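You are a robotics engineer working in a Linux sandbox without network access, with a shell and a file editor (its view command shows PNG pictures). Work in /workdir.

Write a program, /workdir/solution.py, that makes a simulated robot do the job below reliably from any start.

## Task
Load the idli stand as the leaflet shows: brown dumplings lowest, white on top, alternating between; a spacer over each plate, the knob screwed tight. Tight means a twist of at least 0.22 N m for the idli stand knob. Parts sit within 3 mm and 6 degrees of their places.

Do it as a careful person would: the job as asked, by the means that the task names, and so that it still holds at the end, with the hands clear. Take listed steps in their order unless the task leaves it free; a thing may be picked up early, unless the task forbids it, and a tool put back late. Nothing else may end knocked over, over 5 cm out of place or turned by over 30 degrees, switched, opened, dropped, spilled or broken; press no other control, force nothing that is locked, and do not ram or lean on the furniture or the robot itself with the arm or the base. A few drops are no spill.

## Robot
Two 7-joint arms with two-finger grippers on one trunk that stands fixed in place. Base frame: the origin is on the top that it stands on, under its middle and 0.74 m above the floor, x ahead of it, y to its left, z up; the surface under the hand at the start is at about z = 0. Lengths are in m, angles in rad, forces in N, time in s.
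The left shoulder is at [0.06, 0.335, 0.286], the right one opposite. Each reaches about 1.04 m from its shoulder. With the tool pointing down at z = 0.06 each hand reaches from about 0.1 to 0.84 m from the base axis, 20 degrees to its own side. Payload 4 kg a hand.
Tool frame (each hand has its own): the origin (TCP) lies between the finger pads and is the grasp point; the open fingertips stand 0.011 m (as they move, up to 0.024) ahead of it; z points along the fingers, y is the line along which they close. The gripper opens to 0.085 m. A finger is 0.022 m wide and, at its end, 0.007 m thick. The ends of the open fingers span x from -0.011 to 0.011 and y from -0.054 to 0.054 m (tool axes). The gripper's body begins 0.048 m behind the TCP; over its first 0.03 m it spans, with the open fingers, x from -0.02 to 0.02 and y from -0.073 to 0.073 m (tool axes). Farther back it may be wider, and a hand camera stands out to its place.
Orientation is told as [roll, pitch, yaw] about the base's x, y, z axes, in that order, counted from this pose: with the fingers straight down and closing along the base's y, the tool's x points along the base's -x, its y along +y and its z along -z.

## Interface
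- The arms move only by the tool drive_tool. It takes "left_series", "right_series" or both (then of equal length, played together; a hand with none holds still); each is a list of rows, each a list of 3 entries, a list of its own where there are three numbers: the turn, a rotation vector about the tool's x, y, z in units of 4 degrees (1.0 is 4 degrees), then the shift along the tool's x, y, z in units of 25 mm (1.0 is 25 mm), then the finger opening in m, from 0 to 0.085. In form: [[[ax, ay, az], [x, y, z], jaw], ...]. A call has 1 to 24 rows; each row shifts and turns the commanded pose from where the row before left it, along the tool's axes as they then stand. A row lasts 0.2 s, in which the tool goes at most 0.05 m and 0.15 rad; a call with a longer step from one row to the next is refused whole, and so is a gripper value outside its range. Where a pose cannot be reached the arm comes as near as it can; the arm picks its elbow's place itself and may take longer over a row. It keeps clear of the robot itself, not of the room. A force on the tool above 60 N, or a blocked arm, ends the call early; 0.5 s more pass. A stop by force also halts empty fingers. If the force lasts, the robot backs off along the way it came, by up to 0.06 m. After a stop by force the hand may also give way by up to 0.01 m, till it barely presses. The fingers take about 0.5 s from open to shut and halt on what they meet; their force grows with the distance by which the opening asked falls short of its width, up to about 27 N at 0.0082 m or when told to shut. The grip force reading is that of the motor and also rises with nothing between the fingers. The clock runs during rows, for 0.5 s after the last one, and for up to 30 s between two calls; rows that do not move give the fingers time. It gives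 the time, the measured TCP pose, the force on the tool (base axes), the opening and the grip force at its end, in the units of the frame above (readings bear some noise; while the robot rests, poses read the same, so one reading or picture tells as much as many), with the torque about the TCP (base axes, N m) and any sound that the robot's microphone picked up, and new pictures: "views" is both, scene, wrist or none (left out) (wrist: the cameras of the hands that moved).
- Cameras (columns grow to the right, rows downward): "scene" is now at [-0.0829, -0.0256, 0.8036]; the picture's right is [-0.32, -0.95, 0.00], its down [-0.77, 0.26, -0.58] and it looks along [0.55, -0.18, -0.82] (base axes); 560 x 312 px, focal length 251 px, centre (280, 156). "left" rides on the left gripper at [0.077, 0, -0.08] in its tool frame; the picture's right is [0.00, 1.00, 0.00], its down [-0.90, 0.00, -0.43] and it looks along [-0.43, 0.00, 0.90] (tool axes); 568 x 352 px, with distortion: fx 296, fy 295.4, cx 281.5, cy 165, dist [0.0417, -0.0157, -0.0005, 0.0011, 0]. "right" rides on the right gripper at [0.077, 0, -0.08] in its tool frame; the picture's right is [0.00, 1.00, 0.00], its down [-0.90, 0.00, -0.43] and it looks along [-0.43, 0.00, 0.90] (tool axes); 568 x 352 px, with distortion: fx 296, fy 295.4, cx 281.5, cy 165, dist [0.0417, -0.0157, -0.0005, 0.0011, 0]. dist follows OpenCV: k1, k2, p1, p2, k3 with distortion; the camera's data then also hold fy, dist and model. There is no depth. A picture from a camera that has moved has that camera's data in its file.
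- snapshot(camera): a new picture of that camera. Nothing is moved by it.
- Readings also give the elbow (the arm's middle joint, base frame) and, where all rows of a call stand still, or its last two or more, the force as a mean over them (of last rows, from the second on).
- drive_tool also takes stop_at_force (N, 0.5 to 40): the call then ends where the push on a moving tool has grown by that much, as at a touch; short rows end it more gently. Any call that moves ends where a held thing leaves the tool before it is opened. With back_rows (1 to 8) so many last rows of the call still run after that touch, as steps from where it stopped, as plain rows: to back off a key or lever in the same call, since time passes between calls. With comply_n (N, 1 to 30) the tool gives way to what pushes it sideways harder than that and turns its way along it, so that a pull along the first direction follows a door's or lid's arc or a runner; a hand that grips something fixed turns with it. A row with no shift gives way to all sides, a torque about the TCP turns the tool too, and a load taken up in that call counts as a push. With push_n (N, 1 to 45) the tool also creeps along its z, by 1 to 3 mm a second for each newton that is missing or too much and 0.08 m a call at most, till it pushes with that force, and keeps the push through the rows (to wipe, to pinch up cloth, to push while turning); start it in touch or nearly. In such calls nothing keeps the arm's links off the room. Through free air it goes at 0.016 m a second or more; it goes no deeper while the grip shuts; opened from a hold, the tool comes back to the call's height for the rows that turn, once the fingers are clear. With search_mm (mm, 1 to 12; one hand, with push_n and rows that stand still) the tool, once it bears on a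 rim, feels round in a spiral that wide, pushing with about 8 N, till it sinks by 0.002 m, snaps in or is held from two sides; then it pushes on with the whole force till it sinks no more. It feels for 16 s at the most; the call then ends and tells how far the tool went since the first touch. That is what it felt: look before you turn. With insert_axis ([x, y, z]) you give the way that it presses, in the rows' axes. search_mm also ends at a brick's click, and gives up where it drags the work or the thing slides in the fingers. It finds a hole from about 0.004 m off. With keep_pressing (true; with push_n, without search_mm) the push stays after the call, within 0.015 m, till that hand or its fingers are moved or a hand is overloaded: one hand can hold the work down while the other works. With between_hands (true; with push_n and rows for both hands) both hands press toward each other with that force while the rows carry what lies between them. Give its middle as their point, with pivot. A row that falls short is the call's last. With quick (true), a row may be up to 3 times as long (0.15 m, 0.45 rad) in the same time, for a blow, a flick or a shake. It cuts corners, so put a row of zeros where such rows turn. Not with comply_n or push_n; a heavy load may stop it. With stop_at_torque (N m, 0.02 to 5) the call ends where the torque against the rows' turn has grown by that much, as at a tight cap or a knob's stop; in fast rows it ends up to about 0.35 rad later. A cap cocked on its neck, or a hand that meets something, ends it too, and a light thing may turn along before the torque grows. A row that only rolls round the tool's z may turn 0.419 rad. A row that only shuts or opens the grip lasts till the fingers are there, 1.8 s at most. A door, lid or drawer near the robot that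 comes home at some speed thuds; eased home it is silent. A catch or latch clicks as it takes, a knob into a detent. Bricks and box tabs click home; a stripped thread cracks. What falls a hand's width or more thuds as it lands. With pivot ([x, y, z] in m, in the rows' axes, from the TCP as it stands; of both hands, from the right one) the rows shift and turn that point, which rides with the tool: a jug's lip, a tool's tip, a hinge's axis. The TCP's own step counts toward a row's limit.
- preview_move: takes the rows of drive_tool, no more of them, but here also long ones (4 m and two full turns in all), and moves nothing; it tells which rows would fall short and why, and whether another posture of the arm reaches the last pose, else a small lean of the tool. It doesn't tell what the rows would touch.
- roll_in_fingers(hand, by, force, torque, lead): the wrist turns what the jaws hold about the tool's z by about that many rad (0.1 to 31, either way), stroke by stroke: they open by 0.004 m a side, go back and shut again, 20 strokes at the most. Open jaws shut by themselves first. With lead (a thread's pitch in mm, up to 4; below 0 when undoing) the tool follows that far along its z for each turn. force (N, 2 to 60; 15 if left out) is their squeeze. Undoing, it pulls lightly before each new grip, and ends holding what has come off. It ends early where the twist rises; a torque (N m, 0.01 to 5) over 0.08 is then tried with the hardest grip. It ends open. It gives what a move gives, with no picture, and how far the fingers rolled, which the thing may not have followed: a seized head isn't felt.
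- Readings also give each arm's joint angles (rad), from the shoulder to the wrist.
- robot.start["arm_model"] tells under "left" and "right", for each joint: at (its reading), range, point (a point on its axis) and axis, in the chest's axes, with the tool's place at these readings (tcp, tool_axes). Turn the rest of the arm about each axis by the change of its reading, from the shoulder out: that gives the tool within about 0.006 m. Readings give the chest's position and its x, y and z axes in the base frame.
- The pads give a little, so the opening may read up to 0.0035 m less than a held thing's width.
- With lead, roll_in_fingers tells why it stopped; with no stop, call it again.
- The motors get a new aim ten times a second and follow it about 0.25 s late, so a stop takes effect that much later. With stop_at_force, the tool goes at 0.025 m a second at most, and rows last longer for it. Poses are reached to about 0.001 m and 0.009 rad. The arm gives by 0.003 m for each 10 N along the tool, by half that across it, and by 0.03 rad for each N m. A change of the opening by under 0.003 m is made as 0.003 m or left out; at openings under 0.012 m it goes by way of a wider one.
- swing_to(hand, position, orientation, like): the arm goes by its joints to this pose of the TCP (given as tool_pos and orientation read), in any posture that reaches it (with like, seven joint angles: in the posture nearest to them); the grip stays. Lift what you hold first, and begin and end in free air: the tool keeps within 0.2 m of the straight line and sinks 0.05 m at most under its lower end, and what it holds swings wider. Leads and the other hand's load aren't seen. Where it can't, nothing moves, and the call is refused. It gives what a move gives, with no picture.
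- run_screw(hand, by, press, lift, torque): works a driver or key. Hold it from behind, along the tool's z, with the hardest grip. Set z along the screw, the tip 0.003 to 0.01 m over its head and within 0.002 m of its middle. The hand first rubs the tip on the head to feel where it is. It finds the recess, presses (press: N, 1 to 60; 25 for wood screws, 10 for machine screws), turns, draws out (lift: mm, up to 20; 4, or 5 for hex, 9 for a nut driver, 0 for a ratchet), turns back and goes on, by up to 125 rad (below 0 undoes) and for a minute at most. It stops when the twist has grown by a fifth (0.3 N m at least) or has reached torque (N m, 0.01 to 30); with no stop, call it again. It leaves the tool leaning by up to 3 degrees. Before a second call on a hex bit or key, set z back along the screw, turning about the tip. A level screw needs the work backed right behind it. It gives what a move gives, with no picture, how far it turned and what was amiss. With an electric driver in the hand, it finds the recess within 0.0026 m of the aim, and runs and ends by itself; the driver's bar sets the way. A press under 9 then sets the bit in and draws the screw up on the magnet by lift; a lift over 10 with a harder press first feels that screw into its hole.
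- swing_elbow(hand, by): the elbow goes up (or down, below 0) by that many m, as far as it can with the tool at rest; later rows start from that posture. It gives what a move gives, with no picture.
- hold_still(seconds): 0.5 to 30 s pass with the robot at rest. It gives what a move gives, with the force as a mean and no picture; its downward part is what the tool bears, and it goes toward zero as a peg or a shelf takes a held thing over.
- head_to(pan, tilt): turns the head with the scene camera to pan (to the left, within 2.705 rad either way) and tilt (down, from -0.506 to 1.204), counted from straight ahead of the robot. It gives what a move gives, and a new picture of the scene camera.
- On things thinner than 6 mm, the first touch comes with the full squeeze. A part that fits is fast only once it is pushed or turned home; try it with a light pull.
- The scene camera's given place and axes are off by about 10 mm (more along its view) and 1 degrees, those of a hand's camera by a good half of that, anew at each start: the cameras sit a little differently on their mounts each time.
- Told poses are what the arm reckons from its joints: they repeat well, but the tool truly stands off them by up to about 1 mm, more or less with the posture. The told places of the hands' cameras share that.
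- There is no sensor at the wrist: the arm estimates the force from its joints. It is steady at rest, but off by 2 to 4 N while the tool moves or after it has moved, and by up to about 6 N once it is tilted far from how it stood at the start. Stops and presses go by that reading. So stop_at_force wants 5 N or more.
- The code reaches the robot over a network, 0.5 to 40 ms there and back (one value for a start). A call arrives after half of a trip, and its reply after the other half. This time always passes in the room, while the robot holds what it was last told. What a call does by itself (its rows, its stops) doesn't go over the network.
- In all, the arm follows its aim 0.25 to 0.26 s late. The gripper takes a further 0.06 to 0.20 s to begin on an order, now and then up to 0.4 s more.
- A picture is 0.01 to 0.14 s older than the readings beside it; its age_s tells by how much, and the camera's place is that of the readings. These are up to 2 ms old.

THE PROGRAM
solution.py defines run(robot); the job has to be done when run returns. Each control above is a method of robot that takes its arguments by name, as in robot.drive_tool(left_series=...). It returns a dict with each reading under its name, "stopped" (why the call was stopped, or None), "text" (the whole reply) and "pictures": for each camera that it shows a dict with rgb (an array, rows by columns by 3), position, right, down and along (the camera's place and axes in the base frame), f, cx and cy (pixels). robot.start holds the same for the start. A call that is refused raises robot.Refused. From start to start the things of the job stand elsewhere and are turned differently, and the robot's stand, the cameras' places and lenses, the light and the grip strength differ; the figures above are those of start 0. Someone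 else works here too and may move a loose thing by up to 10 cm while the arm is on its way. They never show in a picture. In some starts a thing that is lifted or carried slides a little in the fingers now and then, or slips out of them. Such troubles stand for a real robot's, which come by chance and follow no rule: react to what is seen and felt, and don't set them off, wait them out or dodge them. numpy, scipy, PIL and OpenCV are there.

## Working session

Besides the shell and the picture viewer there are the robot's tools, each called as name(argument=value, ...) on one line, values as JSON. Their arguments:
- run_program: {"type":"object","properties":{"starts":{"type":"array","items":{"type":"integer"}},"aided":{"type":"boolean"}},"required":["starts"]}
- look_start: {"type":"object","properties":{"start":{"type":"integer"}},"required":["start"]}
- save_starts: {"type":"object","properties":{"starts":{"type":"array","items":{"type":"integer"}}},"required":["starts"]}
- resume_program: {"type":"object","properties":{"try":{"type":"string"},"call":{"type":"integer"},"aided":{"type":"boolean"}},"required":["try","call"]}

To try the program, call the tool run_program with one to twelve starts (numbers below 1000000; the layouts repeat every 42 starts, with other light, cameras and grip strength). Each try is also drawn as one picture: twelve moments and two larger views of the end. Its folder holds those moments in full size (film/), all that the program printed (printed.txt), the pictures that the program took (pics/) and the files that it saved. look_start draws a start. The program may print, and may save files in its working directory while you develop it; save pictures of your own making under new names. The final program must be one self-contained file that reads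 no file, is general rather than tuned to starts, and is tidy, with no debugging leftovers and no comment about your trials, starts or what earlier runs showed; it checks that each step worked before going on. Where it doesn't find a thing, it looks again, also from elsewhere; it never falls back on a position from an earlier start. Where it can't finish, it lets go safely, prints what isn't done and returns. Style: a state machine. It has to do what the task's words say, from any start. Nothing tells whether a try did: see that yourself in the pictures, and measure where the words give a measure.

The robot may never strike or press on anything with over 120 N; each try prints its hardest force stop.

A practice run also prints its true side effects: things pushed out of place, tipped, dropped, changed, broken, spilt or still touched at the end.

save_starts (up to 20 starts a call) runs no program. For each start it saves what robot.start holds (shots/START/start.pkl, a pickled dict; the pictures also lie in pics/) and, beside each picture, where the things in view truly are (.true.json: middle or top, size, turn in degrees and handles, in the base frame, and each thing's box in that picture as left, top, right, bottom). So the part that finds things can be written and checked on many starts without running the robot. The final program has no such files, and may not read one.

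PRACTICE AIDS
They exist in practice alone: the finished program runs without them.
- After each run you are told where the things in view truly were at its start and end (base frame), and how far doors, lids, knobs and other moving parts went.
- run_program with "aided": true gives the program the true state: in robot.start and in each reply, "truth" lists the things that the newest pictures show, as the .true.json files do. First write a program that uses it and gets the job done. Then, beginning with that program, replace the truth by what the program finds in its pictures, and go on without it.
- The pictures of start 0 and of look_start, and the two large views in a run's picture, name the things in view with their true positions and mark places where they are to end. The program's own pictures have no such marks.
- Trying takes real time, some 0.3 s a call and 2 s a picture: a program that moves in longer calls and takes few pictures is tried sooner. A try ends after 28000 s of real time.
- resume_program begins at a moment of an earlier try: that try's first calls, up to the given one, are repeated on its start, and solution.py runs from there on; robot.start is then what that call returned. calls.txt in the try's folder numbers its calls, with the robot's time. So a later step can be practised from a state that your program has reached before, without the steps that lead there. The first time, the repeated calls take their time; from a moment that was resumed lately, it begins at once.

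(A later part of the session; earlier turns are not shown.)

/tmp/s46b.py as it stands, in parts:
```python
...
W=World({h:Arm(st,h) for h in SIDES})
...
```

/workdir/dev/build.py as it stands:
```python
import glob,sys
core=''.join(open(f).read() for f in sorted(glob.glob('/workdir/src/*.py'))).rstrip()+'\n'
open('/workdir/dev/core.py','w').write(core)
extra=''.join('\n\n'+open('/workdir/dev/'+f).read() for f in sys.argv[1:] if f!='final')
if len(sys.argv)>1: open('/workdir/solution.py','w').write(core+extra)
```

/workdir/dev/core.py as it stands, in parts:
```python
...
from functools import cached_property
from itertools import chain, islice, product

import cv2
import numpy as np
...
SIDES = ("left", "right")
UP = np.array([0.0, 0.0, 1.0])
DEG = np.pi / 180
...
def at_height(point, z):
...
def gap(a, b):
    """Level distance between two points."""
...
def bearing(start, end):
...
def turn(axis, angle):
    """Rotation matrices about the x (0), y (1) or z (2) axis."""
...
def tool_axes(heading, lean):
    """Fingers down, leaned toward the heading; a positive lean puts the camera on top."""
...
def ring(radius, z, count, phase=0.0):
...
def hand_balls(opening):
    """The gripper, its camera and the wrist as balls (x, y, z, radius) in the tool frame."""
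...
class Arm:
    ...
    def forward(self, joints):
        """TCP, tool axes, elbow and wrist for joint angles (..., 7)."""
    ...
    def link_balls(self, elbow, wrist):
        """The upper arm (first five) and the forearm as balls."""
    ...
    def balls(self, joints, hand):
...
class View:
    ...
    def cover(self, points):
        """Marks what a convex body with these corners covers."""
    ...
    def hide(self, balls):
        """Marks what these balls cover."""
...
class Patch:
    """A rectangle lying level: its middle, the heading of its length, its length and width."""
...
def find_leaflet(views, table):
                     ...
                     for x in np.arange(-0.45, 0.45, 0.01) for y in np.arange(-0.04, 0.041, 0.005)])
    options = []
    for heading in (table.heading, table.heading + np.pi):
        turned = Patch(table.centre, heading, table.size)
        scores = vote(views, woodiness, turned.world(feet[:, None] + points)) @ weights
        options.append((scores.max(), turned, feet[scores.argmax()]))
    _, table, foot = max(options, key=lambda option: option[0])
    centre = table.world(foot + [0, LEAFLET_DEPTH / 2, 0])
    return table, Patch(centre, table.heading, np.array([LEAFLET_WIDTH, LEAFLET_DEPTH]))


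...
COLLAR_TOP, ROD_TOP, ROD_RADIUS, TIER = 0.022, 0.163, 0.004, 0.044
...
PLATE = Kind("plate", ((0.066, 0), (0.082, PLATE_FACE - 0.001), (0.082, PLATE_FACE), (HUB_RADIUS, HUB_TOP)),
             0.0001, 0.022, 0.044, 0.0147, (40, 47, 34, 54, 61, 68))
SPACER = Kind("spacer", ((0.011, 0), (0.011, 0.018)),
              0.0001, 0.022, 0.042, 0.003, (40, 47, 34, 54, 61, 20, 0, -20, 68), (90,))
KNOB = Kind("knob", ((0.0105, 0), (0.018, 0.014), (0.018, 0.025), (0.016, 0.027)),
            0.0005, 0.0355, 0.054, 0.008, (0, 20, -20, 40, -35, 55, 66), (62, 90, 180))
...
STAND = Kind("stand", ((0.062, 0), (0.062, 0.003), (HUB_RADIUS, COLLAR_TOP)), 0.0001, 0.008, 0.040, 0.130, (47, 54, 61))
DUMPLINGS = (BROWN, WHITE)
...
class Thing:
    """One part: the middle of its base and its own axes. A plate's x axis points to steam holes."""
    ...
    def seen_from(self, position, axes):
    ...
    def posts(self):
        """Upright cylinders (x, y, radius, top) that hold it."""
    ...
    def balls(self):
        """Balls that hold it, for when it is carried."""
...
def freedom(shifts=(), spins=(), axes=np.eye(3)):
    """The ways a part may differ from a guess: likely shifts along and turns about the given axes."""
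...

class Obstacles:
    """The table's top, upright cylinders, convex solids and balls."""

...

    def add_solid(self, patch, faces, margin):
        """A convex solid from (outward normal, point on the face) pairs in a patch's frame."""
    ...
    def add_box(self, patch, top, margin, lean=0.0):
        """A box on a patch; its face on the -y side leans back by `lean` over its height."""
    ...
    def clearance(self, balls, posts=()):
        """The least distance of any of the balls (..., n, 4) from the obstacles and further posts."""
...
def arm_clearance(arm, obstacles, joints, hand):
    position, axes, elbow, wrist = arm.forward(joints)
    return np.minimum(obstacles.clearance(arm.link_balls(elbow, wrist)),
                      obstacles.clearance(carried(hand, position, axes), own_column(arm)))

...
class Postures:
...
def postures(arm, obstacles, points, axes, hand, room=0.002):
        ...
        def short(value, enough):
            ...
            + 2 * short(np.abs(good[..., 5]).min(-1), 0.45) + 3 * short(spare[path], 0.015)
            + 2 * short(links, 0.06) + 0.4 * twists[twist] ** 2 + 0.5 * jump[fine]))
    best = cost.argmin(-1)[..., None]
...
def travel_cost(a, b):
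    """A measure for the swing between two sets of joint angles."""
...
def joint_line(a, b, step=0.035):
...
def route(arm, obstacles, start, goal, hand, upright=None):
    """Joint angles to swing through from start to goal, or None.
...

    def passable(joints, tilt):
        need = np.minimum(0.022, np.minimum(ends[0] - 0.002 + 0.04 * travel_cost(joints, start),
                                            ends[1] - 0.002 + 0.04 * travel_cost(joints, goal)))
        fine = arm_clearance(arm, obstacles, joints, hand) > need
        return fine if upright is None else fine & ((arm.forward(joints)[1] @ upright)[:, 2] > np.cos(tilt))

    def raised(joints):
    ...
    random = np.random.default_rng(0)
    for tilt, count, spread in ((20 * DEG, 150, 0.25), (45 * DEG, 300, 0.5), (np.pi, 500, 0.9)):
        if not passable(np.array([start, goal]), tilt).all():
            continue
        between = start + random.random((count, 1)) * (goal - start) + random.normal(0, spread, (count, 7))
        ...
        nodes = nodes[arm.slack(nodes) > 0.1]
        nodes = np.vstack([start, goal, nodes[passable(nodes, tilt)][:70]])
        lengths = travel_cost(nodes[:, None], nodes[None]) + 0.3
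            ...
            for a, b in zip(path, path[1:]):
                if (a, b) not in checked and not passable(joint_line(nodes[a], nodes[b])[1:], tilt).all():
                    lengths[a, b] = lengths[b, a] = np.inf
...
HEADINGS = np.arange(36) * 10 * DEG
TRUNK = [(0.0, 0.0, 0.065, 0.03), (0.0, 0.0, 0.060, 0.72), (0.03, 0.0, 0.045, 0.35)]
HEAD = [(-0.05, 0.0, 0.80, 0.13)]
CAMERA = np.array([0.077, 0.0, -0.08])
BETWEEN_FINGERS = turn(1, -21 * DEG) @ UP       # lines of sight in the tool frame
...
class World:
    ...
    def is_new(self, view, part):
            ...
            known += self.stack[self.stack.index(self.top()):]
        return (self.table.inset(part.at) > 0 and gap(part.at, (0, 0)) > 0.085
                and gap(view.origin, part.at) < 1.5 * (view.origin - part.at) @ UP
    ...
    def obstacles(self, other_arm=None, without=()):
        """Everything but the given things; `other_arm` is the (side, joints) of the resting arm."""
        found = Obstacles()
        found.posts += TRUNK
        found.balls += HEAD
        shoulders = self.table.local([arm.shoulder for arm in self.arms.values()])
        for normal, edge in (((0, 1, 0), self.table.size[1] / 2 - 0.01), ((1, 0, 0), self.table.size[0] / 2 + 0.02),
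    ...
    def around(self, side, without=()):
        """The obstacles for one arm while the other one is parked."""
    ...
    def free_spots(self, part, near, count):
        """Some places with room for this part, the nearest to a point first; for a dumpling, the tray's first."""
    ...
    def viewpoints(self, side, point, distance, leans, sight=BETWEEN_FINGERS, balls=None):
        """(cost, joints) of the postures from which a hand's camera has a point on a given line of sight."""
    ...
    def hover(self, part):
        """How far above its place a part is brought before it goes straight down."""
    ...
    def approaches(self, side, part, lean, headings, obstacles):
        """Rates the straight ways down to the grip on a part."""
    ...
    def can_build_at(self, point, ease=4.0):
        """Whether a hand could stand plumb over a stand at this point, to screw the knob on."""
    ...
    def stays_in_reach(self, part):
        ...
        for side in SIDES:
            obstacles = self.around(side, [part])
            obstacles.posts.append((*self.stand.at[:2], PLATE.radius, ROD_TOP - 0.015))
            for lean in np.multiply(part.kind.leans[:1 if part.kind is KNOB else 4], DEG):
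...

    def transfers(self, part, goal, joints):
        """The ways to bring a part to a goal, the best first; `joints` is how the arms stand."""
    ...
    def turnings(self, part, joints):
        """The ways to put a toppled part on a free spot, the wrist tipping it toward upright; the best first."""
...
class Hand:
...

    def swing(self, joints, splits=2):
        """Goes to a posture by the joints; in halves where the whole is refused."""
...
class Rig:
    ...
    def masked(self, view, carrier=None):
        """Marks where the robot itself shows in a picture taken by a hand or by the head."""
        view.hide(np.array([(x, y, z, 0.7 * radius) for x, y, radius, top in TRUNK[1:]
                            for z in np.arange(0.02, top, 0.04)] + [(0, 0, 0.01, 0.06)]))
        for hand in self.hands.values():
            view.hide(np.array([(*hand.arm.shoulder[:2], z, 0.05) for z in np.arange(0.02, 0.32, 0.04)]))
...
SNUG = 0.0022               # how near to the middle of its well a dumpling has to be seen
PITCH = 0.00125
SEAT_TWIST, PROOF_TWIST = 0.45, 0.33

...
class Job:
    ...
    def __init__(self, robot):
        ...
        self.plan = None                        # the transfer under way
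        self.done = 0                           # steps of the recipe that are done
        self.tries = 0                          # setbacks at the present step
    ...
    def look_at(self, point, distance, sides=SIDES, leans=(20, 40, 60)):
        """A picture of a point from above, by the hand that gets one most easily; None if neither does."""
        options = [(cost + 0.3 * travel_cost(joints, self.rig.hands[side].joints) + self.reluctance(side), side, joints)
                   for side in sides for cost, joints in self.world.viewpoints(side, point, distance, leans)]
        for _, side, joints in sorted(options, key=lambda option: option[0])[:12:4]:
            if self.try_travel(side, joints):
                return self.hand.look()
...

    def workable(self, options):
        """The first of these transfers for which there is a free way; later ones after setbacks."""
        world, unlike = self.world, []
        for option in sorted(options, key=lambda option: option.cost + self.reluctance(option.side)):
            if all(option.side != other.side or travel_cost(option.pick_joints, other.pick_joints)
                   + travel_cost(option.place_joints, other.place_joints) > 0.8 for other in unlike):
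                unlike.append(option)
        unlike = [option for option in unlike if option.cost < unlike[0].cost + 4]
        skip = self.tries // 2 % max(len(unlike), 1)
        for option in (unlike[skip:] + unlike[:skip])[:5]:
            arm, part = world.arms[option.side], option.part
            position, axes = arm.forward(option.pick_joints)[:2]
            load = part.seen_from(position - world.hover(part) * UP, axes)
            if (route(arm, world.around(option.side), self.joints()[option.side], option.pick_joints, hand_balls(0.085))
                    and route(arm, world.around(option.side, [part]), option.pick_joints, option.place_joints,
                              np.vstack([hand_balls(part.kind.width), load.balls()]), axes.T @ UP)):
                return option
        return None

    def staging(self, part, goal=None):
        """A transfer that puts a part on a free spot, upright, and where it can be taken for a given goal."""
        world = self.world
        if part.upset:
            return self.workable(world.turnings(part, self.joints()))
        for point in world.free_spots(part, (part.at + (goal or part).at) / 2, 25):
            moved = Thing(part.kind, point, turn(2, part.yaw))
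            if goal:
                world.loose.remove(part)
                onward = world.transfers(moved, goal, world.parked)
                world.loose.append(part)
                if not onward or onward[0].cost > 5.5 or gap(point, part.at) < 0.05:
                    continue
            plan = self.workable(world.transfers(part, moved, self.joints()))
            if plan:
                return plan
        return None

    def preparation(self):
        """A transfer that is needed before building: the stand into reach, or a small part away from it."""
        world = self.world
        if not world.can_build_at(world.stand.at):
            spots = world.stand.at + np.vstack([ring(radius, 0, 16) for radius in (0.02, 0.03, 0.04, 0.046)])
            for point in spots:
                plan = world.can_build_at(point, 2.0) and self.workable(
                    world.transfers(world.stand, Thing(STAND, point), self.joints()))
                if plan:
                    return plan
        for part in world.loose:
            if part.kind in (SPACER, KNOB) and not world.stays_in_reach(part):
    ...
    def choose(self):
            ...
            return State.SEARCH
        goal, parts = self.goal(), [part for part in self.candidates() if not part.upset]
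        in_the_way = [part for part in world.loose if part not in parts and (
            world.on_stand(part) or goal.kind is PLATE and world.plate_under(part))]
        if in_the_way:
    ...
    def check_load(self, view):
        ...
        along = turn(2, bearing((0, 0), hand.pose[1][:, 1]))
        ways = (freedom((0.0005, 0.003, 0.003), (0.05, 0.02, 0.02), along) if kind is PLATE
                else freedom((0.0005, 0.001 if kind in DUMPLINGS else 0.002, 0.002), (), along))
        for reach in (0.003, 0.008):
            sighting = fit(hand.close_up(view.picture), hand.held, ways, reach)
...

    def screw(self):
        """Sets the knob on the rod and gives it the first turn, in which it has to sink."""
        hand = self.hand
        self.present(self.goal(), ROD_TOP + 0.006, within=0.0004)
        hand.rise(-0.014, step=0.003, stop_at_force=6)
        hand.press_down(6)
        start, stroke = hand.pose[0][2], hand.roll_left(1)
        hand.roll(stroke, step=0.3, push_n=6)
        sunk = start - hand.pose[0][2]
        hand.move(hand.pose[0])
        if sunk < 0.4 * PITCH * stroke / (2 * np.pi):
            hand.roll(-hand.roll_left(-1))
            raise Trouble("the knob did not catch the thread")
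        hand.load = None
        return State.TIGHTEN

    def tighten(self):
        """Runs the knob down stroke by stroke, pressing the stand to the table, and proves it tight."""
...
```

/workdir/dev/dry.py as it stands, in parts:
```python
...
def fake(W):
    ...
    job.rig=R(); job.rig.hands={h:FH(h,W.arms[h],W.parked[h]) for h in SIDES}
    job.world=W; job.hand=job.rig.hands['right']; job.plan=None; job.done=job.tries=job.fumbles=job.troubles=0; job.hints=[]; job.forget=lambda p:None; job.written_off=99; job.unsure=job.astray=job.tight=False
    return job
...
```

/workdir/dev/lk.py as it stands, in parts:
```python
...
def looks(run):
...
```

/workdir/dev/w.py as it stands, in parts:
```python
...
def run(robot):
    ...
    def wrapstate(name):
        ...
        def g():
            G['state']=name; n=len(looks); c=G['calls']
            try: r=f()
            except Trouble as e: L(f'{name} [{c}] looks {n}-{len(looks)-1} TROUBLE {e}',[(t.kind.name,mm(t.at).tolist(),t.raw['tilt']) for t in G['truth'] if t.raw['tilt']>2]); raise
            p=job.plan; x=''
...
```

```bash
cd /workdir/dev; cat ed.py; cat > /tmp/e.py <<'E'
from ed import *
sub(G,'''    return np.minimum(obstacles.clearance(arm.link_balls(elbow, wrist)),
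''','''    return np.minimum(obstacles.clearance(arm.link_balls(elbow, wrist)) + LINK_PADDING,
''')
sub(G,'''class Obstacles:
''','''LINK_PADDING = 0.015        # by how much the links' balls are wider than the links


class Obstacles:
''')
sub(G,'''    def passable(joints, tilt):
        need = np.minimum(0.022, np.minimum(ends[0] - 0.002 + 0.04 * travel_cost(joints, start),
                                            ends[1] - 0.002 + 0.04 * travel_cost(joints, goal)))
        fine = arm_clearance(arm, obstacles, joints, hand) > need
        return fine if upright is None else fine & ((arm.forward(joints)[1] @ upright)[:, 2] > np.cos(tilt))
''','''    def passable(joints):
        need = np.minimum(margin, np.minimum(ends[0] - 0.002 + 0.04 * travel_cost(joints, start),
                                             ends[1] - 0.002 + 0.04 * travel_cost(joints, goal)))
        fine = arm_clearance(arm, obstacles, joints, hand) > need
        return fine if upright is None else fine & ((arm.forward(joints)[1] @ upright)[:, 2] > np.cos(tilt))

    def joined(a, b):
        line = joint_line(a, b)[1:]
        return passable(line[::6]).all() and passable(line).all()
''')
sub(G,'''    for tilt, count, spread in ((20 * DEG, 150, 0.25), (45 * DEG, 300, 0.5), (np.pi, 500, 0.9)):
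        if not passable(np.array([start, goal]), tilt).all():
''','''    for tilt, margin, count, spread in ((20 * DEG, 0.022, 150, 0.25), (45 * DEG, 0.018, 300, 0.5),
                                        (np.pi, 0.014, 500, 0.9)):
        if not passable(np.array([start, goal])).all():
''')
sub(G,"nodes[passable(nodes, tilt)][:70]","nodes[passable(nodes)][:70]")
sub(G,"not passable(joint_line(nodes[a], nodes[b])[1:], tilt).all():","not joined(nodes[a], nodes[b]):")
sub(W,'''TRUNK = [(0.0, 0.0, 0.065, 0.03), (0.0, 0.0, 0.060, 0.72), (0.03, 0.0, 0.045, 0.35)]
HEAD = [(-0.05, 0.0, 0.80, 0.13)]
''','''TRUNK_FOOT = (0.0, 0.0, 0.056, 0.05)
TRUNK_BRACKET, BRACKET_TOP = Patch(np.array([-0.025, 0.0, 0.0]), 0.0, np.array([0.21, 0.07])), 0.125
MAST_AT, MAST_SLOPE, MAST_RADIUS = 0.031, -0.258, 0.026     # its middle is at x = MAST_AT + MAST_SLOPE * z
HEAD = (-0.11, 0.0, 0.80, 0.14)
''')
sub(W,'''        found.posts += TRUNK
        found.balls += HEAD
''','''        found.posts.append(TRUNK_FOOT)
        found.balls.append(HEAD)
        found.add_box(TRUNK_BRACKET, BRACKET_TOP, 0.0)
        found.add_solid(Patch(np.zeros(3), 0.0, np.zeros(2)), [
            (normal, (MAST_AT, 0, 0)) for normal in ((1, 0, -MAST_SLOPE), (-1, 0, MAST_SLOPE), (0, 1, 0), (0, -1, 0))],
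            MAST_RADIUS)
''')
sub(W,"gap(part.at, (0, 0)) > 0.085","gap(part.at, TRUNK_FOOT) > TRUNK_FOOT[2] + 0.01")
sub(K,'''        view.hide(np.array([(x, y, z, 0.7 * radius) for x, y, radius, top in TRUNK[1:]
                            for z in np.arange(0.02, top, 0.04)] + [(0, 0, 0.01, 0.06)]))
''','''        view.cover(np.vstack([ring(TRUNK_FOOT[2], z, 16) for z in (0, TRUNK_FOOT[3])]))
        view.cover(TRUNK_BRACKET.world([(*corner * TRUNK_BRACKET.size, z) for z in (TRUNK_FOOT[3], BRACKET_TOP)
                                        for corner in np.array(list(product((-0.5, 0.5), repeat=2)))]))
        view.hide(np.array([(MAST_AT + MAST_SLOPE * z, 0, z, MAST_RADIUS) for z in np.arange(BRACKET_TOP, 0.7, 0.025)]))
''')
sub(J,'''        options = [(cost + 0.3 * travel_cost(joints, self.rig.hands[side].joints) + self.reluctance(side), side, joints)
                   for side in sides for cost, joints in self.world.viewpoints(side, point, distance, leans)]
        for _, side, joints in sorted(options, key=lambda option: option[0])[:12:4]:
''','''        options = []
        for side in sides:
            rated = [(cost + 0.3 * travel_cost(joints, self.rig.hands[side].joints) + self.reluctance(side), side, joints)
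                     for cost, joints in self.world.viewpoints(side, point, distance, leans)]
            options += sorted(rated, key=itemgetter(0))[:12:4]
        for _, side, joints in sorted(options, key=itemgetter(0)):
''')
sub(A,"from itertools import chain, islice, product\n","from itertools import chain, islice, product\nfrom operator import attrgetter, itemgetter\n")
sub(J,'''        ways = (freedom((0.0005, 0.003, 0.003), (0.05, 0.02, 0.02), along) if kind is PLATE
                else freedom((0.0005, 0.001 if kind in DUMPLINGS else 0.002, 0.002), (), along))
''','''        shifts = {PLATE: (0.003, 0.003), SPACER: (0.002, 0), KNOB: (0.002, 0.002)}.get(kind, (0.001, 0.002))
        ways = freedom((0.0005, *shifts), (0.05, 0.02, 0.02) if kind is PLATE else (), along)
''')
between(J,"    def workable(self, options):","    def preparation(self):",'''    def workable(self, options):
        """The first of these transfers for which there is a free way; later ones after setbacks."""
        world, unlike = self.world, []
        for option in sorted(options, key=lambda option: option.cost + self.reluctance(option.side)):
            if all(option.side != other.side or travel_cost(option.pick_joints, other.pick_joints)
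                   + travel_cost(option.place_joints, other.place_joints) > 0.8 for other in unlike):
                unlike.append(option)
        unlike = [option for option in unlike if option.cost < unlike[0].cost + 4]
        skip = self.tries // 2 % max(len(unlike), 1)
        untried = (option for option in unlike[skip:] + unlike[:skip] if all(
            side != option.side or travel_cost(joints, option.pick_joints) > 0.4 for side, joints in self.cut_off))
        for option in islice(untried, 4):
            arm, part = world.arms[option.side], option.part
            position, axes = arm.forward(option.pick_joints)[:2]
            load = part.seen_from(position - world.hover(part) * UP, axes)
            if not route(arm, world.around(option.side), self.joints()[option.side], option.pick_joints, hand_balls(0.085)):
                self.cut_off.append((option.side, option.pick_joints))
            elif route(arm, world.around(option.side, [part]), option.pick_joints, option.place_joints,
                       np.vstack([hand_balls(part.kind.width), load.balls()]), axes.T @ UP):
                return option
        return None

    def first_workable(self, offers):
        """A workable transfer out of the first few of these lists of transfers that are not empty."""
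        return next(filter(None, map(self.workable, islice(filter(None, offers), 3))), None)

    def staging(self, part, goal=None):
        """A transfer that puts a part on a free spot, upright, and where it can be taken for a given goal."""
        world = self.world
        if part.upset:
            return self.workable(world.turnings(part, self.joints()))

        def leads_on(moved):
            onward = world.transfers(moved, goal, world.parked, [part])
            return bool(onward) and onward[0].cost < 5.5 and gap(moved.at, part.at) > 0.05

        spots = (Thing(part.kind, point, turn(2, part.yaw))
                 for point in world.free_spots(part, (part.at + (goal or part).at) / 2, 25))
        return self.first_workable(world.transfers(part, moved, self.joints())
                                   for moved in spots if goal is None or leads_on(moved))

''')
sub(J,'''            for point in spots:
                plan = world.can_build_at(point, 2.0) and self.workable(
                    world.transfers(world.stand, Thing(STAND, point), self.joints()))
                if plan:
                    return plan
''','''            plan = self.first_workable(world.transfers(world.stand, Thing(STAND, point), self.joints())
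                                       for point in spots if world.can_build_at(point, 2.0))
            if plan:
                return plan
''')
sub(W,'''    def transfers(self, part, goal, joints):''','''    def transfers(self, part, goal, joints, without=()):''')
sub(W,'''            obstacles = self.around(side, [part])
            for rank, lean''','''            obstacles = self.around(side, [part, *without])
            for rank, lean''')
sub(J,'''        goal, parts = self.goal(), [part for part in self.candidates() if not part.upset]
''','''        goal, parts = self.goal(), [part for part in self.candidates() if not part.upset]
        self.cut_off = []
''')
sub(J,'''        self.done = 0      ''','''        self.cut_off = []                       # (side, joints) of postures to which no way was found
        self.done = 0      ''')
E
./py /tmp/e.py; ./py build.py; grep -n "def preparation" -A3 ../src/m_job.py; grep -n "TRUNK" ../src/*.py *.py | grep -v core.py | cut -c1-120
```

```text
def sub(path, old, new):
    path='/workdir/src/'+path if '/' not in path else path
    s=open(path).read(); assert s.count(old)==1,(path,old,s.count(old)); open(path,'w').write(s.replace(old,new))
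def between(path, first, last, new):
    path='/workdir/src/'+path if '/' not in path else path
    s=open(path).read(); assert s.count(first)==1,(first,s.count(first)); a=s.index(first); b=s.index(last,a) if last else len(s)
    open(path,'w').write(s[:a]+new+s[b:])
A,B,D,E,T,F,G,W,K,J='a_head.py b_arm.py d_view.py e_room.py f_things.py f_when_seen.py g_plan.py h_world.py k_rig.py m_job.py'.split()
336:    def preparation(self):
337-        """A transfer that is needed before building: the stand into reach, or a small part away from it."""
338-        world = self.world
339-        if not world.can_build_at(world.stand.at):
../src/h_world.py:5:TRUNK_FOOT = (0.0, 0.0, 0.056, 0.05)
../src/h_world.py:6:TRUNK_BRACKET, BRACKET_TOP = Patch(np.array([-0.025, 0.0, 0.0]), 0.0, np.array([0.21, 0.07])), 0.125
../src/h_world.py:142:        return (self.table.inset(part.at) > 0 and gap(part.at, TRUNK_FOOT) > TRUNK_FOOT[2] + 0.01
../src/h_world.py:165:        found.posts.append(TRUNK_FOOT)
../src/h_world.py:167:        found.add_box(TRUNK_BRACKET, BRACKET_TOP, 0.0)
../src/k_rig.py:190:        view.cover(np.vstack([ring(TRUNK_FOOT[2], z, 16) for z in (0, TRUNK_FOOT[3])]))
../src/k_rig.py:191:        view.cover(TRUNK_BRACKET.world([(*corner * TRUNK_BRACKET.size, z) for z in (TRUNK_FOOT[3], B
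```

```bash
cd /workdir/dev; sed -i 's/job.hints=\[\];/job.hints=[]; job.cut_off=[];/' dry.py; ./py /tmp/s46b.py | tail -5; cat > /tmp/s50.py <<'E'
from st import *
job,ls=state('043_start50',-1); W=job.world
np.set_printoptions(precision=2)
part=Thing(SPACER,np.array([-0.014,0.09,0])); W.loose.append(part)
for side in SIDES:
    ob=W.around(side,[part])
    for lean in (-20,0,20,34,40,47,54,61,68):
        r=W.approaches(side,part,lean*DEG,HEADINGS,ob)
        c=r.cost.min(1); j=r.joints[np.arange(36),r.cost.argmin(1)]
        print(side,lean,[(int(round(h/DEG)),float(round(x,1)),float(round(q[0],1))) for h,x,q in zip(HEADINGS,c,j) if np.isfinite(x)])
t=time.time(); print(job.choose(),time.time()-t); p=job.plan; print(p.side,p.cost,p.pick_lean/DEG,p.pick_heading/DEG,p.pick_joints,p.goal.at,job.cut_off)
E
./py /tmp/s50.py | cut -c1-260
```

```text
route left [ 0.087  0.281 -0.511  1.105  0.14   1.787  2.59 ] [-1.2  -0.15  0.    1.7   0.    1.6   0.  ] [0.134 0.133] True
route right [ 0.002  0.308 -0.672  1.097  0.195  1.795  2.538] [-0.651 -0.284 -0.35   2.094 -0.427  1.154  1.147] [0.041 0.054] True
pic
route right [-0.651 -0.284 -0.35   2.094 -0.427  1.154  1.147] [-0.572 -0.269 -0.7    2.107 -0.55   1.25   1.637] [0.054 0.052] True
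pic
left -20 []
left 0 []
left 20 []
left 34 [(330, 4.8, 2.3)]
left 40 [(330, 3.0, 2.6), (340, 2.6, 2.6)]
left 47 [(330, 2.6, 2.7), (340, 1.9, 2.6)]
left 54 [(320, 3.1, 2.6), (330, 2.3, 2.8), (340, 1.8, 2.7)]
left 61 [(320, 2.8, 2.7), (330, 2.2, 2.6), (340, 2.0, 2.7)]
left 68 []
right -20 [(110, 3.0, 1.6), (120, 2.6, 1.3), (130, 2.9, 1.3), (140, 3.4, 1.3)]
right 0 []
right 20 [(290, 3.4, 1.4), (300, 2.8, 1.3), (310, 2.9, 1.3), (320, 3.4, 1.3)]
right 34 [(300, 3.1, 1.5), (310, 3.0, 1.6), (320, 3.4, 2.5), (330, 2.8, 2.5)]
right 40 [(210, 3.0, 1.6), (300, 4.0, 1.6), (320, 2.7, 2.4), (330, 2.0, 2.5), (340, 2.2, 2.6)]
right 47 [(210, 1.9, 1.3), (320, 3.5, 2.4), (330, 2.2, 2.5), (340, 1.9, 2.6)]
right 54 [(210, 2.2, 1.3), (220, 2.8, 1.2), (320, 4.6, 2.4), (330, 2.8, 2.5), (340, 2.0, 2.6)]
right 61 [(220, 3.3, 1.0), (330, 3.4, 2.5), (340, 2.3, 2.6)]
right 68 []
State.PICK 0.6868484020233154
right 2.7968824207954266 47.0 210.0 [ 1.14  0.94 -0.35  1.44 -0.34  1.36  2.4 ] [0.31 0.19 0.14] []
```

```bash
cd /workdir/dev; ls -t *.py | head -40 | tr '\n' ' '; grep -l "arm_model" *.py; sed -n 518,530p ../runs/043_start48/calls.txt; cat > /tmp/e.py <<'E'
from ed import *
sub(G,'''            + 2 * short(links, 0.06) + 0.4''','''            + 3 * short(np.pi - np.abs(good[..., 0]).max(-1), 1.4) + 2 * short(links, 0.06)
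            + 0.4''')
E
./py /tmp/e.py; ./py - <<'E'
from lk import *
np.set_printoptions(precision=4)
l=looks('043_start48')[103]; print(l['load'],l['pose'],l['side'],[ (t['name'],t['centre']) for t in l['truth'] if 'stand' in t['name'] or 'spacer' in t['name']])
E
```

```text
dry.py core.py sp2.py sp1.py probe_trunk.py st.py d5.py d4.py w.py at0.py lk.py lg.py sm.py d3.py d2.py d1.py at6.py at5.py at4.py at3.py q3.py at2.py at1.py x8.py x10.py x9.py q2.py q1.py x7.py e3.py z6.py e2.py z5.py e1.py z4.py z3.py z2.py x6.py x5.py z1.py core.py
dry.py
x6.py
518 865.5 s drive_tool
519 867.2 s drive_tool
520 870.1 s swing_to
521 871.4 s swing_to
522 874.5 s drive_tool
523 874.5 s snapshot
524 875.8 s drive_tool
525 876.5 s drive_tool
526 877.2 s drive_tool
527 877.9 s drive_tool
528 879.1 s drive_tool
529 880.5 s drive_tool
530 889.7 s drive_tool
('knob', array([-0.0001, -0.    ,  0.031 ]), array([[ 0.9537,  0.3006, -0.002 ],
       [ 0.3006, -0.9537,  0.002 ],
       [-0.0013, -0.0025, -1.    ]])) (array([0.3114, 0.1707, 0.2548]), array([[-0.6433, -0.7656, -0.0019],
       [-0.7656,  0.6433, -0.0023],
       [ 0.003 ,  0.    , -1.    ]])) right [('idli stand foot', [0.311, 0.169, 0.081]), ('brass spacer', [0.311, 0.17, 0.101]), ('brass spacer', [0.311, 0.17, 0.145]), ('brass spacer', [0.311, 0.17, 0.057])]
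```

```bash
cd /workdir/dev; head -20 x6.py; cat > kn1.py <<'E'
import pickle as _pk
def run(robot):
    np.set_printoptions(precision=1,suppress=True,linewidth=200)
    mm=lambda v:(np.asarray(v)*1e3).round(1)
    st=_pk.load(open('/workdir/shots/50/start.pkl','rb'))
    class R:
        Refused=robot.Refused; start={**st,**robot.start}
        def __getattr__(s,n): return getattr(robot,n)
    rig=Rig(R()); h=rig.hands['right']; h.opening=0.0
    h.load=Thing(KNOB,np.array([0,0,0.031]),np.diag([1.,-1,-1]))
    def axis():
        r=robot.snapshot(camera='right'); T=[t['centre'] for t in r['truth'] if 'stand' in t['name']]
        return np.array(T[0]),[t['centre'] for t in r['truth'] if 'knob' in t['name']]
    c,k=axis(); print(c,k)
    for off in ((4,0),(-4,0),(0,3),(0,-3),(3,0),(-3,0),(2,0),(-2,0),(0,2),(0,-2),(0,0)):
        h.roll(-h.roll_left(-1)); h.roll(1.2)
        ax=tool_axes(bearing((0,0),h.pose[1][:,0]),0.0)
        h.reach(at_height(c,ROD_TOP+0.006)+np.r_[off,0]/1e3,ax,h.load.at,within=0.0004)
        o=f'{off} at {mm(h.held.at-at_height(c,ROD_TOP))}'
        s=h.rise(-0.014,step=0.003,stop_at_force=6); o+=f' stop {mm(h.held.at-at_height(c,ROD_TOP))}'
        h.press_down(6); o+=f' press {mm(h.held.at-at_height(c,ROD_TOP))}'
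        h.roll(h.roll_left(1),step=0.3,push_n=6); o+=f' rolled {mm(h.held.at-at_height(c,ROD_TOP))}'
        h.move(h.pose[0]); z=h.pose[0][2]; f=h.reading('ft_force')
        h.rise(0.0035,step=0.002); up=h.pose[0][2]-z; o+=f' pull {mm(up)} dF {h.reading("ft_force")-f}'
        h.rise(-0.0035,step=0.002)
        h.roll(-h.roll_left(-1),step=0.3); o+=f' back {mm(h.held.at-at_height(c,ROD_TOP))}'
        s=h.rise(0.02,step=0.003,stop_at_force=9)
        c2,k=axis(); print(o,'stopped' if s else '',mm(c2-c),flush=True); c=c2
        if s: h.move(h.pose[0]); break
E
./py build.py kn1.py
```

```text
def run(robot):
    np.set_printoptions(precision=1,suppress=True,linewidth=200)
    log=open('log.txt','w',buffering=1); n=[0]
    class R:
        Refused=robot.Refused; start=robot.start
        def __getattr__(s,name):
            def f(**kw):
                r=getattr(robot,name)(**kw); n[0]+=1; S=SIDE
                if name=="snapshot": return r
                rows=kw.get(S+'_series',[]); sh=np.sum([x[1] for x in rows],0)*25 if rows else 0
                print(n[0],len(rows),'dz',np.round(sh,1),{k:v for k,v in kw.items() if 'series' not in k and k!='insert_axis'},mm(r[S+'_tool_pos']),'Fz',r[S+'_ft_force'][2],'Tz',r[S+'_wrist_torque'][2],'w',r[S+'_width'],'j7',r[S+'_joint angles'][6],(r.get('stopped') or '')[:30],file=log)
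                return r
            return f
    SIDE='right'
    st=dict(robot.start)
    if 'arm_model' not in st: print('no model',list(st))
    job=Job(R()); W=job.world; h=job.hand=job.rig.hands[SIDE]; h.opening=0.0
    W.stand=Thing(STAND,np.array([0.312,0.1701,0])); W.stack=[Thing(PLATE,np.array([0.312,0.1701,0.11]))]; job.done=18
    h.load=Thing(KNOB,h.pose[0]-grip_offset(KNOB,0.0,0.0)).seen_from(*h.pose)
    job.check_load(h.look())
```

resume_program(try="043_start48", call=523, aided=true)

```text
start 48: the program ran to its end; ended at 1164 s after 162 calls; force stops 0; side effects: idli knob is still touched; picture: runs/046_start48/film.png
truly, at the start (base frame, m): idli stand foot middle [0.312, 0.169, 0.081], turned -92.0 degrees; idli plate middle [0.232, 0.348, 0.013], turned -88.0 degrees; brass spacer middle [0.031, 0.141, 0.009], turned 96.0 degrees; ragi dumpling middle [0.277, 0.017, 0.021], turned -99.0 degrees; ragi dumpling middle [0.334, -0.061, 0.021], turned -62.0 degrees; ragi dumpling middle [0.391, -0.138, 0.021], turned -25.0 degrees; ragi dumpling middle [0.247, -0.185, 0.021], turned 12.0 degrees; idli plate middle [0.42, 0.38, 0.013], turned -70.0 degrees; brass spacer middle [0.024, 0.089, 0.009], turned 99.0 degrees; ragi dumpling middle [0.412, -0.004, 0.021], turned 49.0 degrees; rice dumpling middle [0.267, -0.051, 0.021], turned 86.0 degrees; ragi dumpling middle [0.324, -0.128, 0.021], turned 123.0 degrees; rice dumpling middle [0.381, -0.206, 0.021], turned 160.0 degrees; idli plate middle [0.35, 0.62, 0.013], turned -101.0 degrees; brass spacer middle [0.068, 0.236, 0.009], turned -111.0 degrees; rice dumpling middle [0.345, 0.006, 0.021], turned -163.0 degrees
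truly, at the end (base frame, m): idli stand foot middle [0.305, 0.169, 0.081], turned 47.0 degrees; idli plate middle [0.305, 0.169, 0.035], turned 54.0 degrees; ragi dumpling middle [0.277, 0.131, 0.085], turned 78.0 degrees; idli plate middle [0.305, 0.169, 0.079], turned 99.0 degrees; brass spacer middle [0.305, 0.169, 0.145], turned 167.0 degrees; ragi dumpling middle [0.313, 0.122, 0.041], turned -140.0 degrees; rice dumpling middle [0.259, 0.162, 0.129], turned -98.0 degrees; idli plate middle [0.305, 0.169, 0.123], turned -39.0 degrees; rice dumpling middle [0.342, 0.141, 0.085], turned -14.0 degrees; rice dumpling middle [0.31, 0.12, 0.129], turned -23.0 degrees; rice dumpling middle [0.35, 0.172, 0.129], turned -45.0 degrees; rice dumpling middle [0.299, 0.214, 0.129], turned -142.0 degrees; idli stand knob middle [0.303, 0.169, 0.196], turned 114.0 degrees; leaflet middle [0.617, 0.15, 0.133], turned -91.0 degrees; dumpling tray middle [0.329, -0.094, 0.005], turned -99.0 degrees
[0.3 0.2 0.1] []
(4, 0) at [ 4.1 -0.2  6.1] stop [ 4.4 -0.5 -0.4] press [ 4.4 -0.3 -0.4] rolled [ 5.   0.3 -0.4] pull 1.6 dF [-0.7 -0.3 -2.8] back [ 2.6  0.8 -0.4]  [1. 1. 0.]
(-4, 0) at [-4.2  0.9  5.8] stop [-4.4  0.3  0.6] press [-4.2  0.5  0.5] rolled [-0.5  0.6 -2.1] pull 0.0 dF [-1.1  0.9 -5.4] back [-2.1 -0.4 -1.5]  [-3. -1.  0.]
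(0, 3) at [-0.5  2.4  5.2] stop [ 0.4  2.7 -0.3] press [ 0.4  2.8 -0.3] rolled [ 1.8  3.8 -0.6] pull 2.7 dF [-0.3  0.1 -3.5] back [ 0.5  3.1 -1.4]  [-1.  3.  0.]
(0, -3) at [-0.3 -3.1  5.7] stop [ 0.1 -3.  -2. ] press [ 0.  -2.6 -2.2] rolled [ 0.3 -0.9 -3.9] pull 0.1 dF [ 0.1  0.6 -5.3] back [ 0.9 -2.8 -3.6]  [ 0. -3.  0.]
(3, 0) at [2.5 0.1 6.3] stop [ 1.3 -0.  -3.5] press [ 1.3  0.1 -3.5] rolled [ 1.   2.3 -4.5] pull 0.4 dF [ 0.1  1.  -5.2] back [ 2.7  1.2 -3.6]  [1. 1. 0.]
(-3, 0) at [-3.4  0.4  6.5] stop [-2.9  0.8 -2.2] press [-2.9  0.8 -2.2] rolled [ 0.3  0.8 -3.3] pull -0.2 dF [-1.1 -0.8 -4.9] back [-1.5 -0.1 -3.2]  [-3. -1.  0.]
(2, 0) at [ 2.3 -0.2  6.1] stop [ 1.8  0.2 -3.1] press [ 1.8  0.2 -3.1] rolled [ 0.8  1.4 -4.3] pull 0.1 dF [ 0.5  1.1 -3.9] back [ 2.1  0.4 -3.2]  [1. 0. 0.]
(-2, 0) at [-1.9 -0.6  6.4] stop [-2.6 -0.4 -1.9] press [-2.6 -0.3 -1.9] rolled [-0.2  1.4 -3.9] pull -0.2 dF [ 0.6  0.7 -5.3] back [-0.8 -0.1 -3.5]  [-2.  0.  0.]
(0, 2) at [0.1 1.7 6.1] stop [-0.1  2.5 -2.4] press [-0.1  2.4 -2.4] rolled [ 0.3  1.1 -3.7] pull 0.1 dF [ 0.7  0.8 -9.5] back [ 0.8  1.9 -3.2]  [0. 1. 0.]
(0, -2) at [ 0.9 -2.7  7. ] stop [ 0.8 -2.3 -2.2] press [ 0.8 -2.1 -2.2] rolled [ 0.3  0.  -4.6] pull 0.1 dF [-0.3 -0.5 -5.9] back [ 1.6 -1.  -3.6]  [ 0. -1.  0.]
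(0, 0) at [-0.5  0.5  5.6] stop [ 0.5 -0.3 -2.7] press [ 1.  -0.2 -3.3] rolled [ 0.1  0.5 -4.2] pull 0.0 dF [ 0.8  1.1 -9.2] back [ 0.8  0.5 -3.2]  [0. 0. 0.]
```

```bash
cd /workdir/dev; cat > /tmp/e.py <<'E'
from ed import *
between(J,"    def screw(self):","    def tighten(self):",'''    def screw(self):
        """Sets the knob on the rod and gives it the first turn, after which it has to bear a light pull."""
        hand = self.hand
        self.present(self.goal(), ROD_TOP + 0.006, within=0.0004)
        hand.rise(-0.014, step=0.003, stop_at_force=6)
        hand.press_down(6)
        hand.roll(hand.roll_left(1), step=0.3, push_n=6)
        hand.move(hand.pose[0])
        if not hand.is_held_down():
            hand.roll(-hand.roll_left(-1))
            raise Trouble("the knob did not catch the thread")
        hand.load = None
        return State.TIGHTEN

''')
sub(K,'''    def swing(self, joints, splits=2):''','''    def is_held_down(self):
        """Whether what the fingers hold stays where it is under a light pull upward."""
        before, row = self.pose[0][2], 0.0025 * UP @ self.pose[1]
        self.play([(np.zeros(3), row)] * 2 + [STILL])
        risen = self.pose[0][2] - before
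        self.play([(np.zeros(3), -row)] * 2)
        return risen < 0.002

    def swing(self, joints, splits=2):''')
sub(J,"PITCH = 0.00125\n","")
E
./py /tmp/e.py; ./py build.py w.py; for r in ../runs/04[23]_*; do ./py lg.py $(basename $r) 99; done | grep -E "seen off|INWELL" | ./py -c "
import sys,re,numpy as np
P=[];s=None
for l in sys.stdin:
    if 'seen off' in l: s=float(re.search(r'\] ([\d.]+) sup',l).group(1))
    elif s is not None: P.append((s,float(l.split('INWELL')[1]))); s=None
P=np.array(P); print(len(P)); print(sorted(map(tuple,P[(P[:,0]>1.6)|(P[:,1]>2.0)].tolist())))
print(np.histogram(P[:,0],np.arange(0,3.1,0.4))[0],np.histogram(P[:,1],np.arange(0,3.7,0.4))[0])"; grep -c "set right" ../runs/04[23]_*/printed.txt; cat d4.py
```

```text
65
[(1.7, 0.7), (1.7, 1.7), (1.7, 1.8), (1.7, 2.3), (1.9, 1.4), (2.1, 1.4), (2.1, 3.2), (2.2, 1.4), (7.5, 0.6)]
[ 7 23 20  5  6  3  0] [ 5 23 20  8  7  1  0  0  1]
../runs/042_start1/printed.txt:0
../runs/042_start10/printed.txt:0
../runs/042_start7/printed.txt:0
../runs/042_start9/printed.txt:0
../runs/043_start42/printed.txt:1
../runs/043_start44/printed.txt:0
../runs/043_start45/printed.txt:0
../runs/043_start46/printed.txt:0
../runs/043_start48/printed.txt:0
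../runs/043_start50/printed.txt:0
../runs/043_start53/printed.txt:0
../runs/043_start54/printed.txt:0
from lk import *
R=[]
for f in sorted(glob.glob(f'/workdir/runs/{sys.argv[1]}*/looks.pkl')):
  for i,l in enumerate(pickle.load(open(f,'rb'))):
    st=RECIPE[min(l['done'],18)]
    if l['state']!='check' or st.kind not in DUMPLINGS: continue
    v=view(l); top=max([t for t in things(l) if t.kind is PLATE],key=lambda t:t.at[2]); s=fit(v,top,STACKED,0.007)
    if not s: continue
    w=well_of(Thing(PLATE,at_height(s.thing.at,top.at[2]),turn(2,s.thing.yaw)),st.well); cover_rod(v,Thing(STAND,at_height(s.thing.at,0)))
    d=fit(v,Thing(st.kind,w),STANDING,0.006); T=truth(l); P=[t for t in T if t.kind is PLATE and abs(t.at[2]-top.at[2])<0.004]; D=[t for t in T if t.kind is st.kind and np.linalg.norm(t.at-w)<0.01]
    if not d: continue
    ax=turn(2,bearing((0,0),l['pose'][1][:,1])-np.pi/2); lean=np.degrees(np.arcsin(l['pose'][1][2,0]))
    m=(d.thing.at-w)@ax; tr=(D[0].at-min((well_of(P[0],k) for k in range(4)),key=lambda q:gap(q,w)))@ax if P and D else np.full(3,np.nan)
    R.append([st.kind is WHITE,lean,*mm(m)[:2],*mm(tr)[:2],(s.thing.at[2]-top.at[2])*1e3,pleats(v,d.thing)])
R=np.array(R)
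for k in (0,1):
    X=R[R[:,0]==k]; print('white' if k else 'brown',len(X),'meas',X[:,2:4].mean(0),X[:,2:4].std(0),'true',np.nanmean(X[:,4:6],0),np.nanstd(X[:,4:6],0),'diff',np.nanmean(X[:,2:4]-X[:,4:6],0),np.nanstd(X[:,2:4]-X[:,4:6],0),'pleats',np.sort(X[:,-1])[:4].round(2).tolist())
print(R[np.fmax(np.hypot(R[:,2],R[:,3]),np.hypot(R[:,4],R[:,5]))>1.7])
```

```bash
cd /workdir/dev; cat > /tmp/e.py <<'E'
from ed import *
sub('./w.py',"            G['state']=name; n=len(looks); c=G['calls']\n","            G['state']=name; n=len(looks); c=G['calls']\n            if _tm.time()-t0>2700: raise RuntimeError('watchdog')\n")
E
./py /tmp/e.py; ./py build.py w.py; timeout 560 ./py dry.py 13 14 29 8 4 15 16 17 18 19 21 22 24 25 26 27 28
```

```text
13 OK  21s worst 4.3 sw 61 rrrrrrrrrrrrlrrrrrl [0.328 0.146] ['knob']
14 OK  21s worst 3.8 sw 59 rrrlrrrrrrrrlrrrrrl [0.353 0.234] ['knob']
29 OK  23s worst 3.9 sw 60 rrrrrrrrrlllllllllll [ 0.539 -0.101] stage#0:space ['spacer', 'knob']
8 OK  27s worst 4.3 sw 61 rrrrrrrlrrrrlllllll [0.308 0.186] ['spacer', 'spacer', 'knob']
4 OK  22s worst 4.0 sw 65 rrrlllllllllrrrrllll [0.51  0.181] stage#18:knob ['knob']
15 OK  22s worst 4.2 sw 60 rrrrrrrrrrrrlllllll [0.351 0.132] ['knob']
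16 OK  21s worst 3.9 sw 62 rrrrrrrrllllrrrrllll [ 0.537 -0.035] stage#18:knob ['knob']
17 OK  20s worst 4.3 sw 62 rrrrrrrrrrrrrrrrrrrr [ 0.357 -0.162] stage#0:space ['knob']
18 OK  22s worst 3.9 sw 64 rrrrrrrlllllllllllr [0.333 0.131] ['knob']
21 OK  21s worst 3.8 sw 60 rrrrrrrrrrllllllllrr [0.427 0.143] stage#18:knob ['knob']
19 OK  41s worst 4.5 sw 70 rrrrrrrrrrrrllrrrrlr [0.267 0.178] stage#18:knob ['spacer', 'knob']
22 OK  21s worst 4.2 sw 66 rrrrrlllllllrrrrrlll [0.441 0.159] stage#18:knob ['knob']
24 OK  22s worst 4.0 sw 62 rrrrrllrrrrrlrrrrrl [0.4   0.243] ['knob']
25 OK  22s worst 4.2 sw 61 rrrrrrrrrrrrllllllrr [0.358 0.119] stage#18:knob ['spacer', 'knob']
26 OK  21s worst 4.4 sw 68 rrrrrrrrrrrrrrrrllll [ 0.538 -0.128] stage#18:knob ['knob']
27 OK  20s worst 4.2 sw 63 rrrrrrrrllllrrrrrrr [ 0.413 -0.044] ['knob']
28 OK  23s worst 4.6 sw 59 rrrrrrrrlllllllllll [0.335 0.148] ['knob']
```

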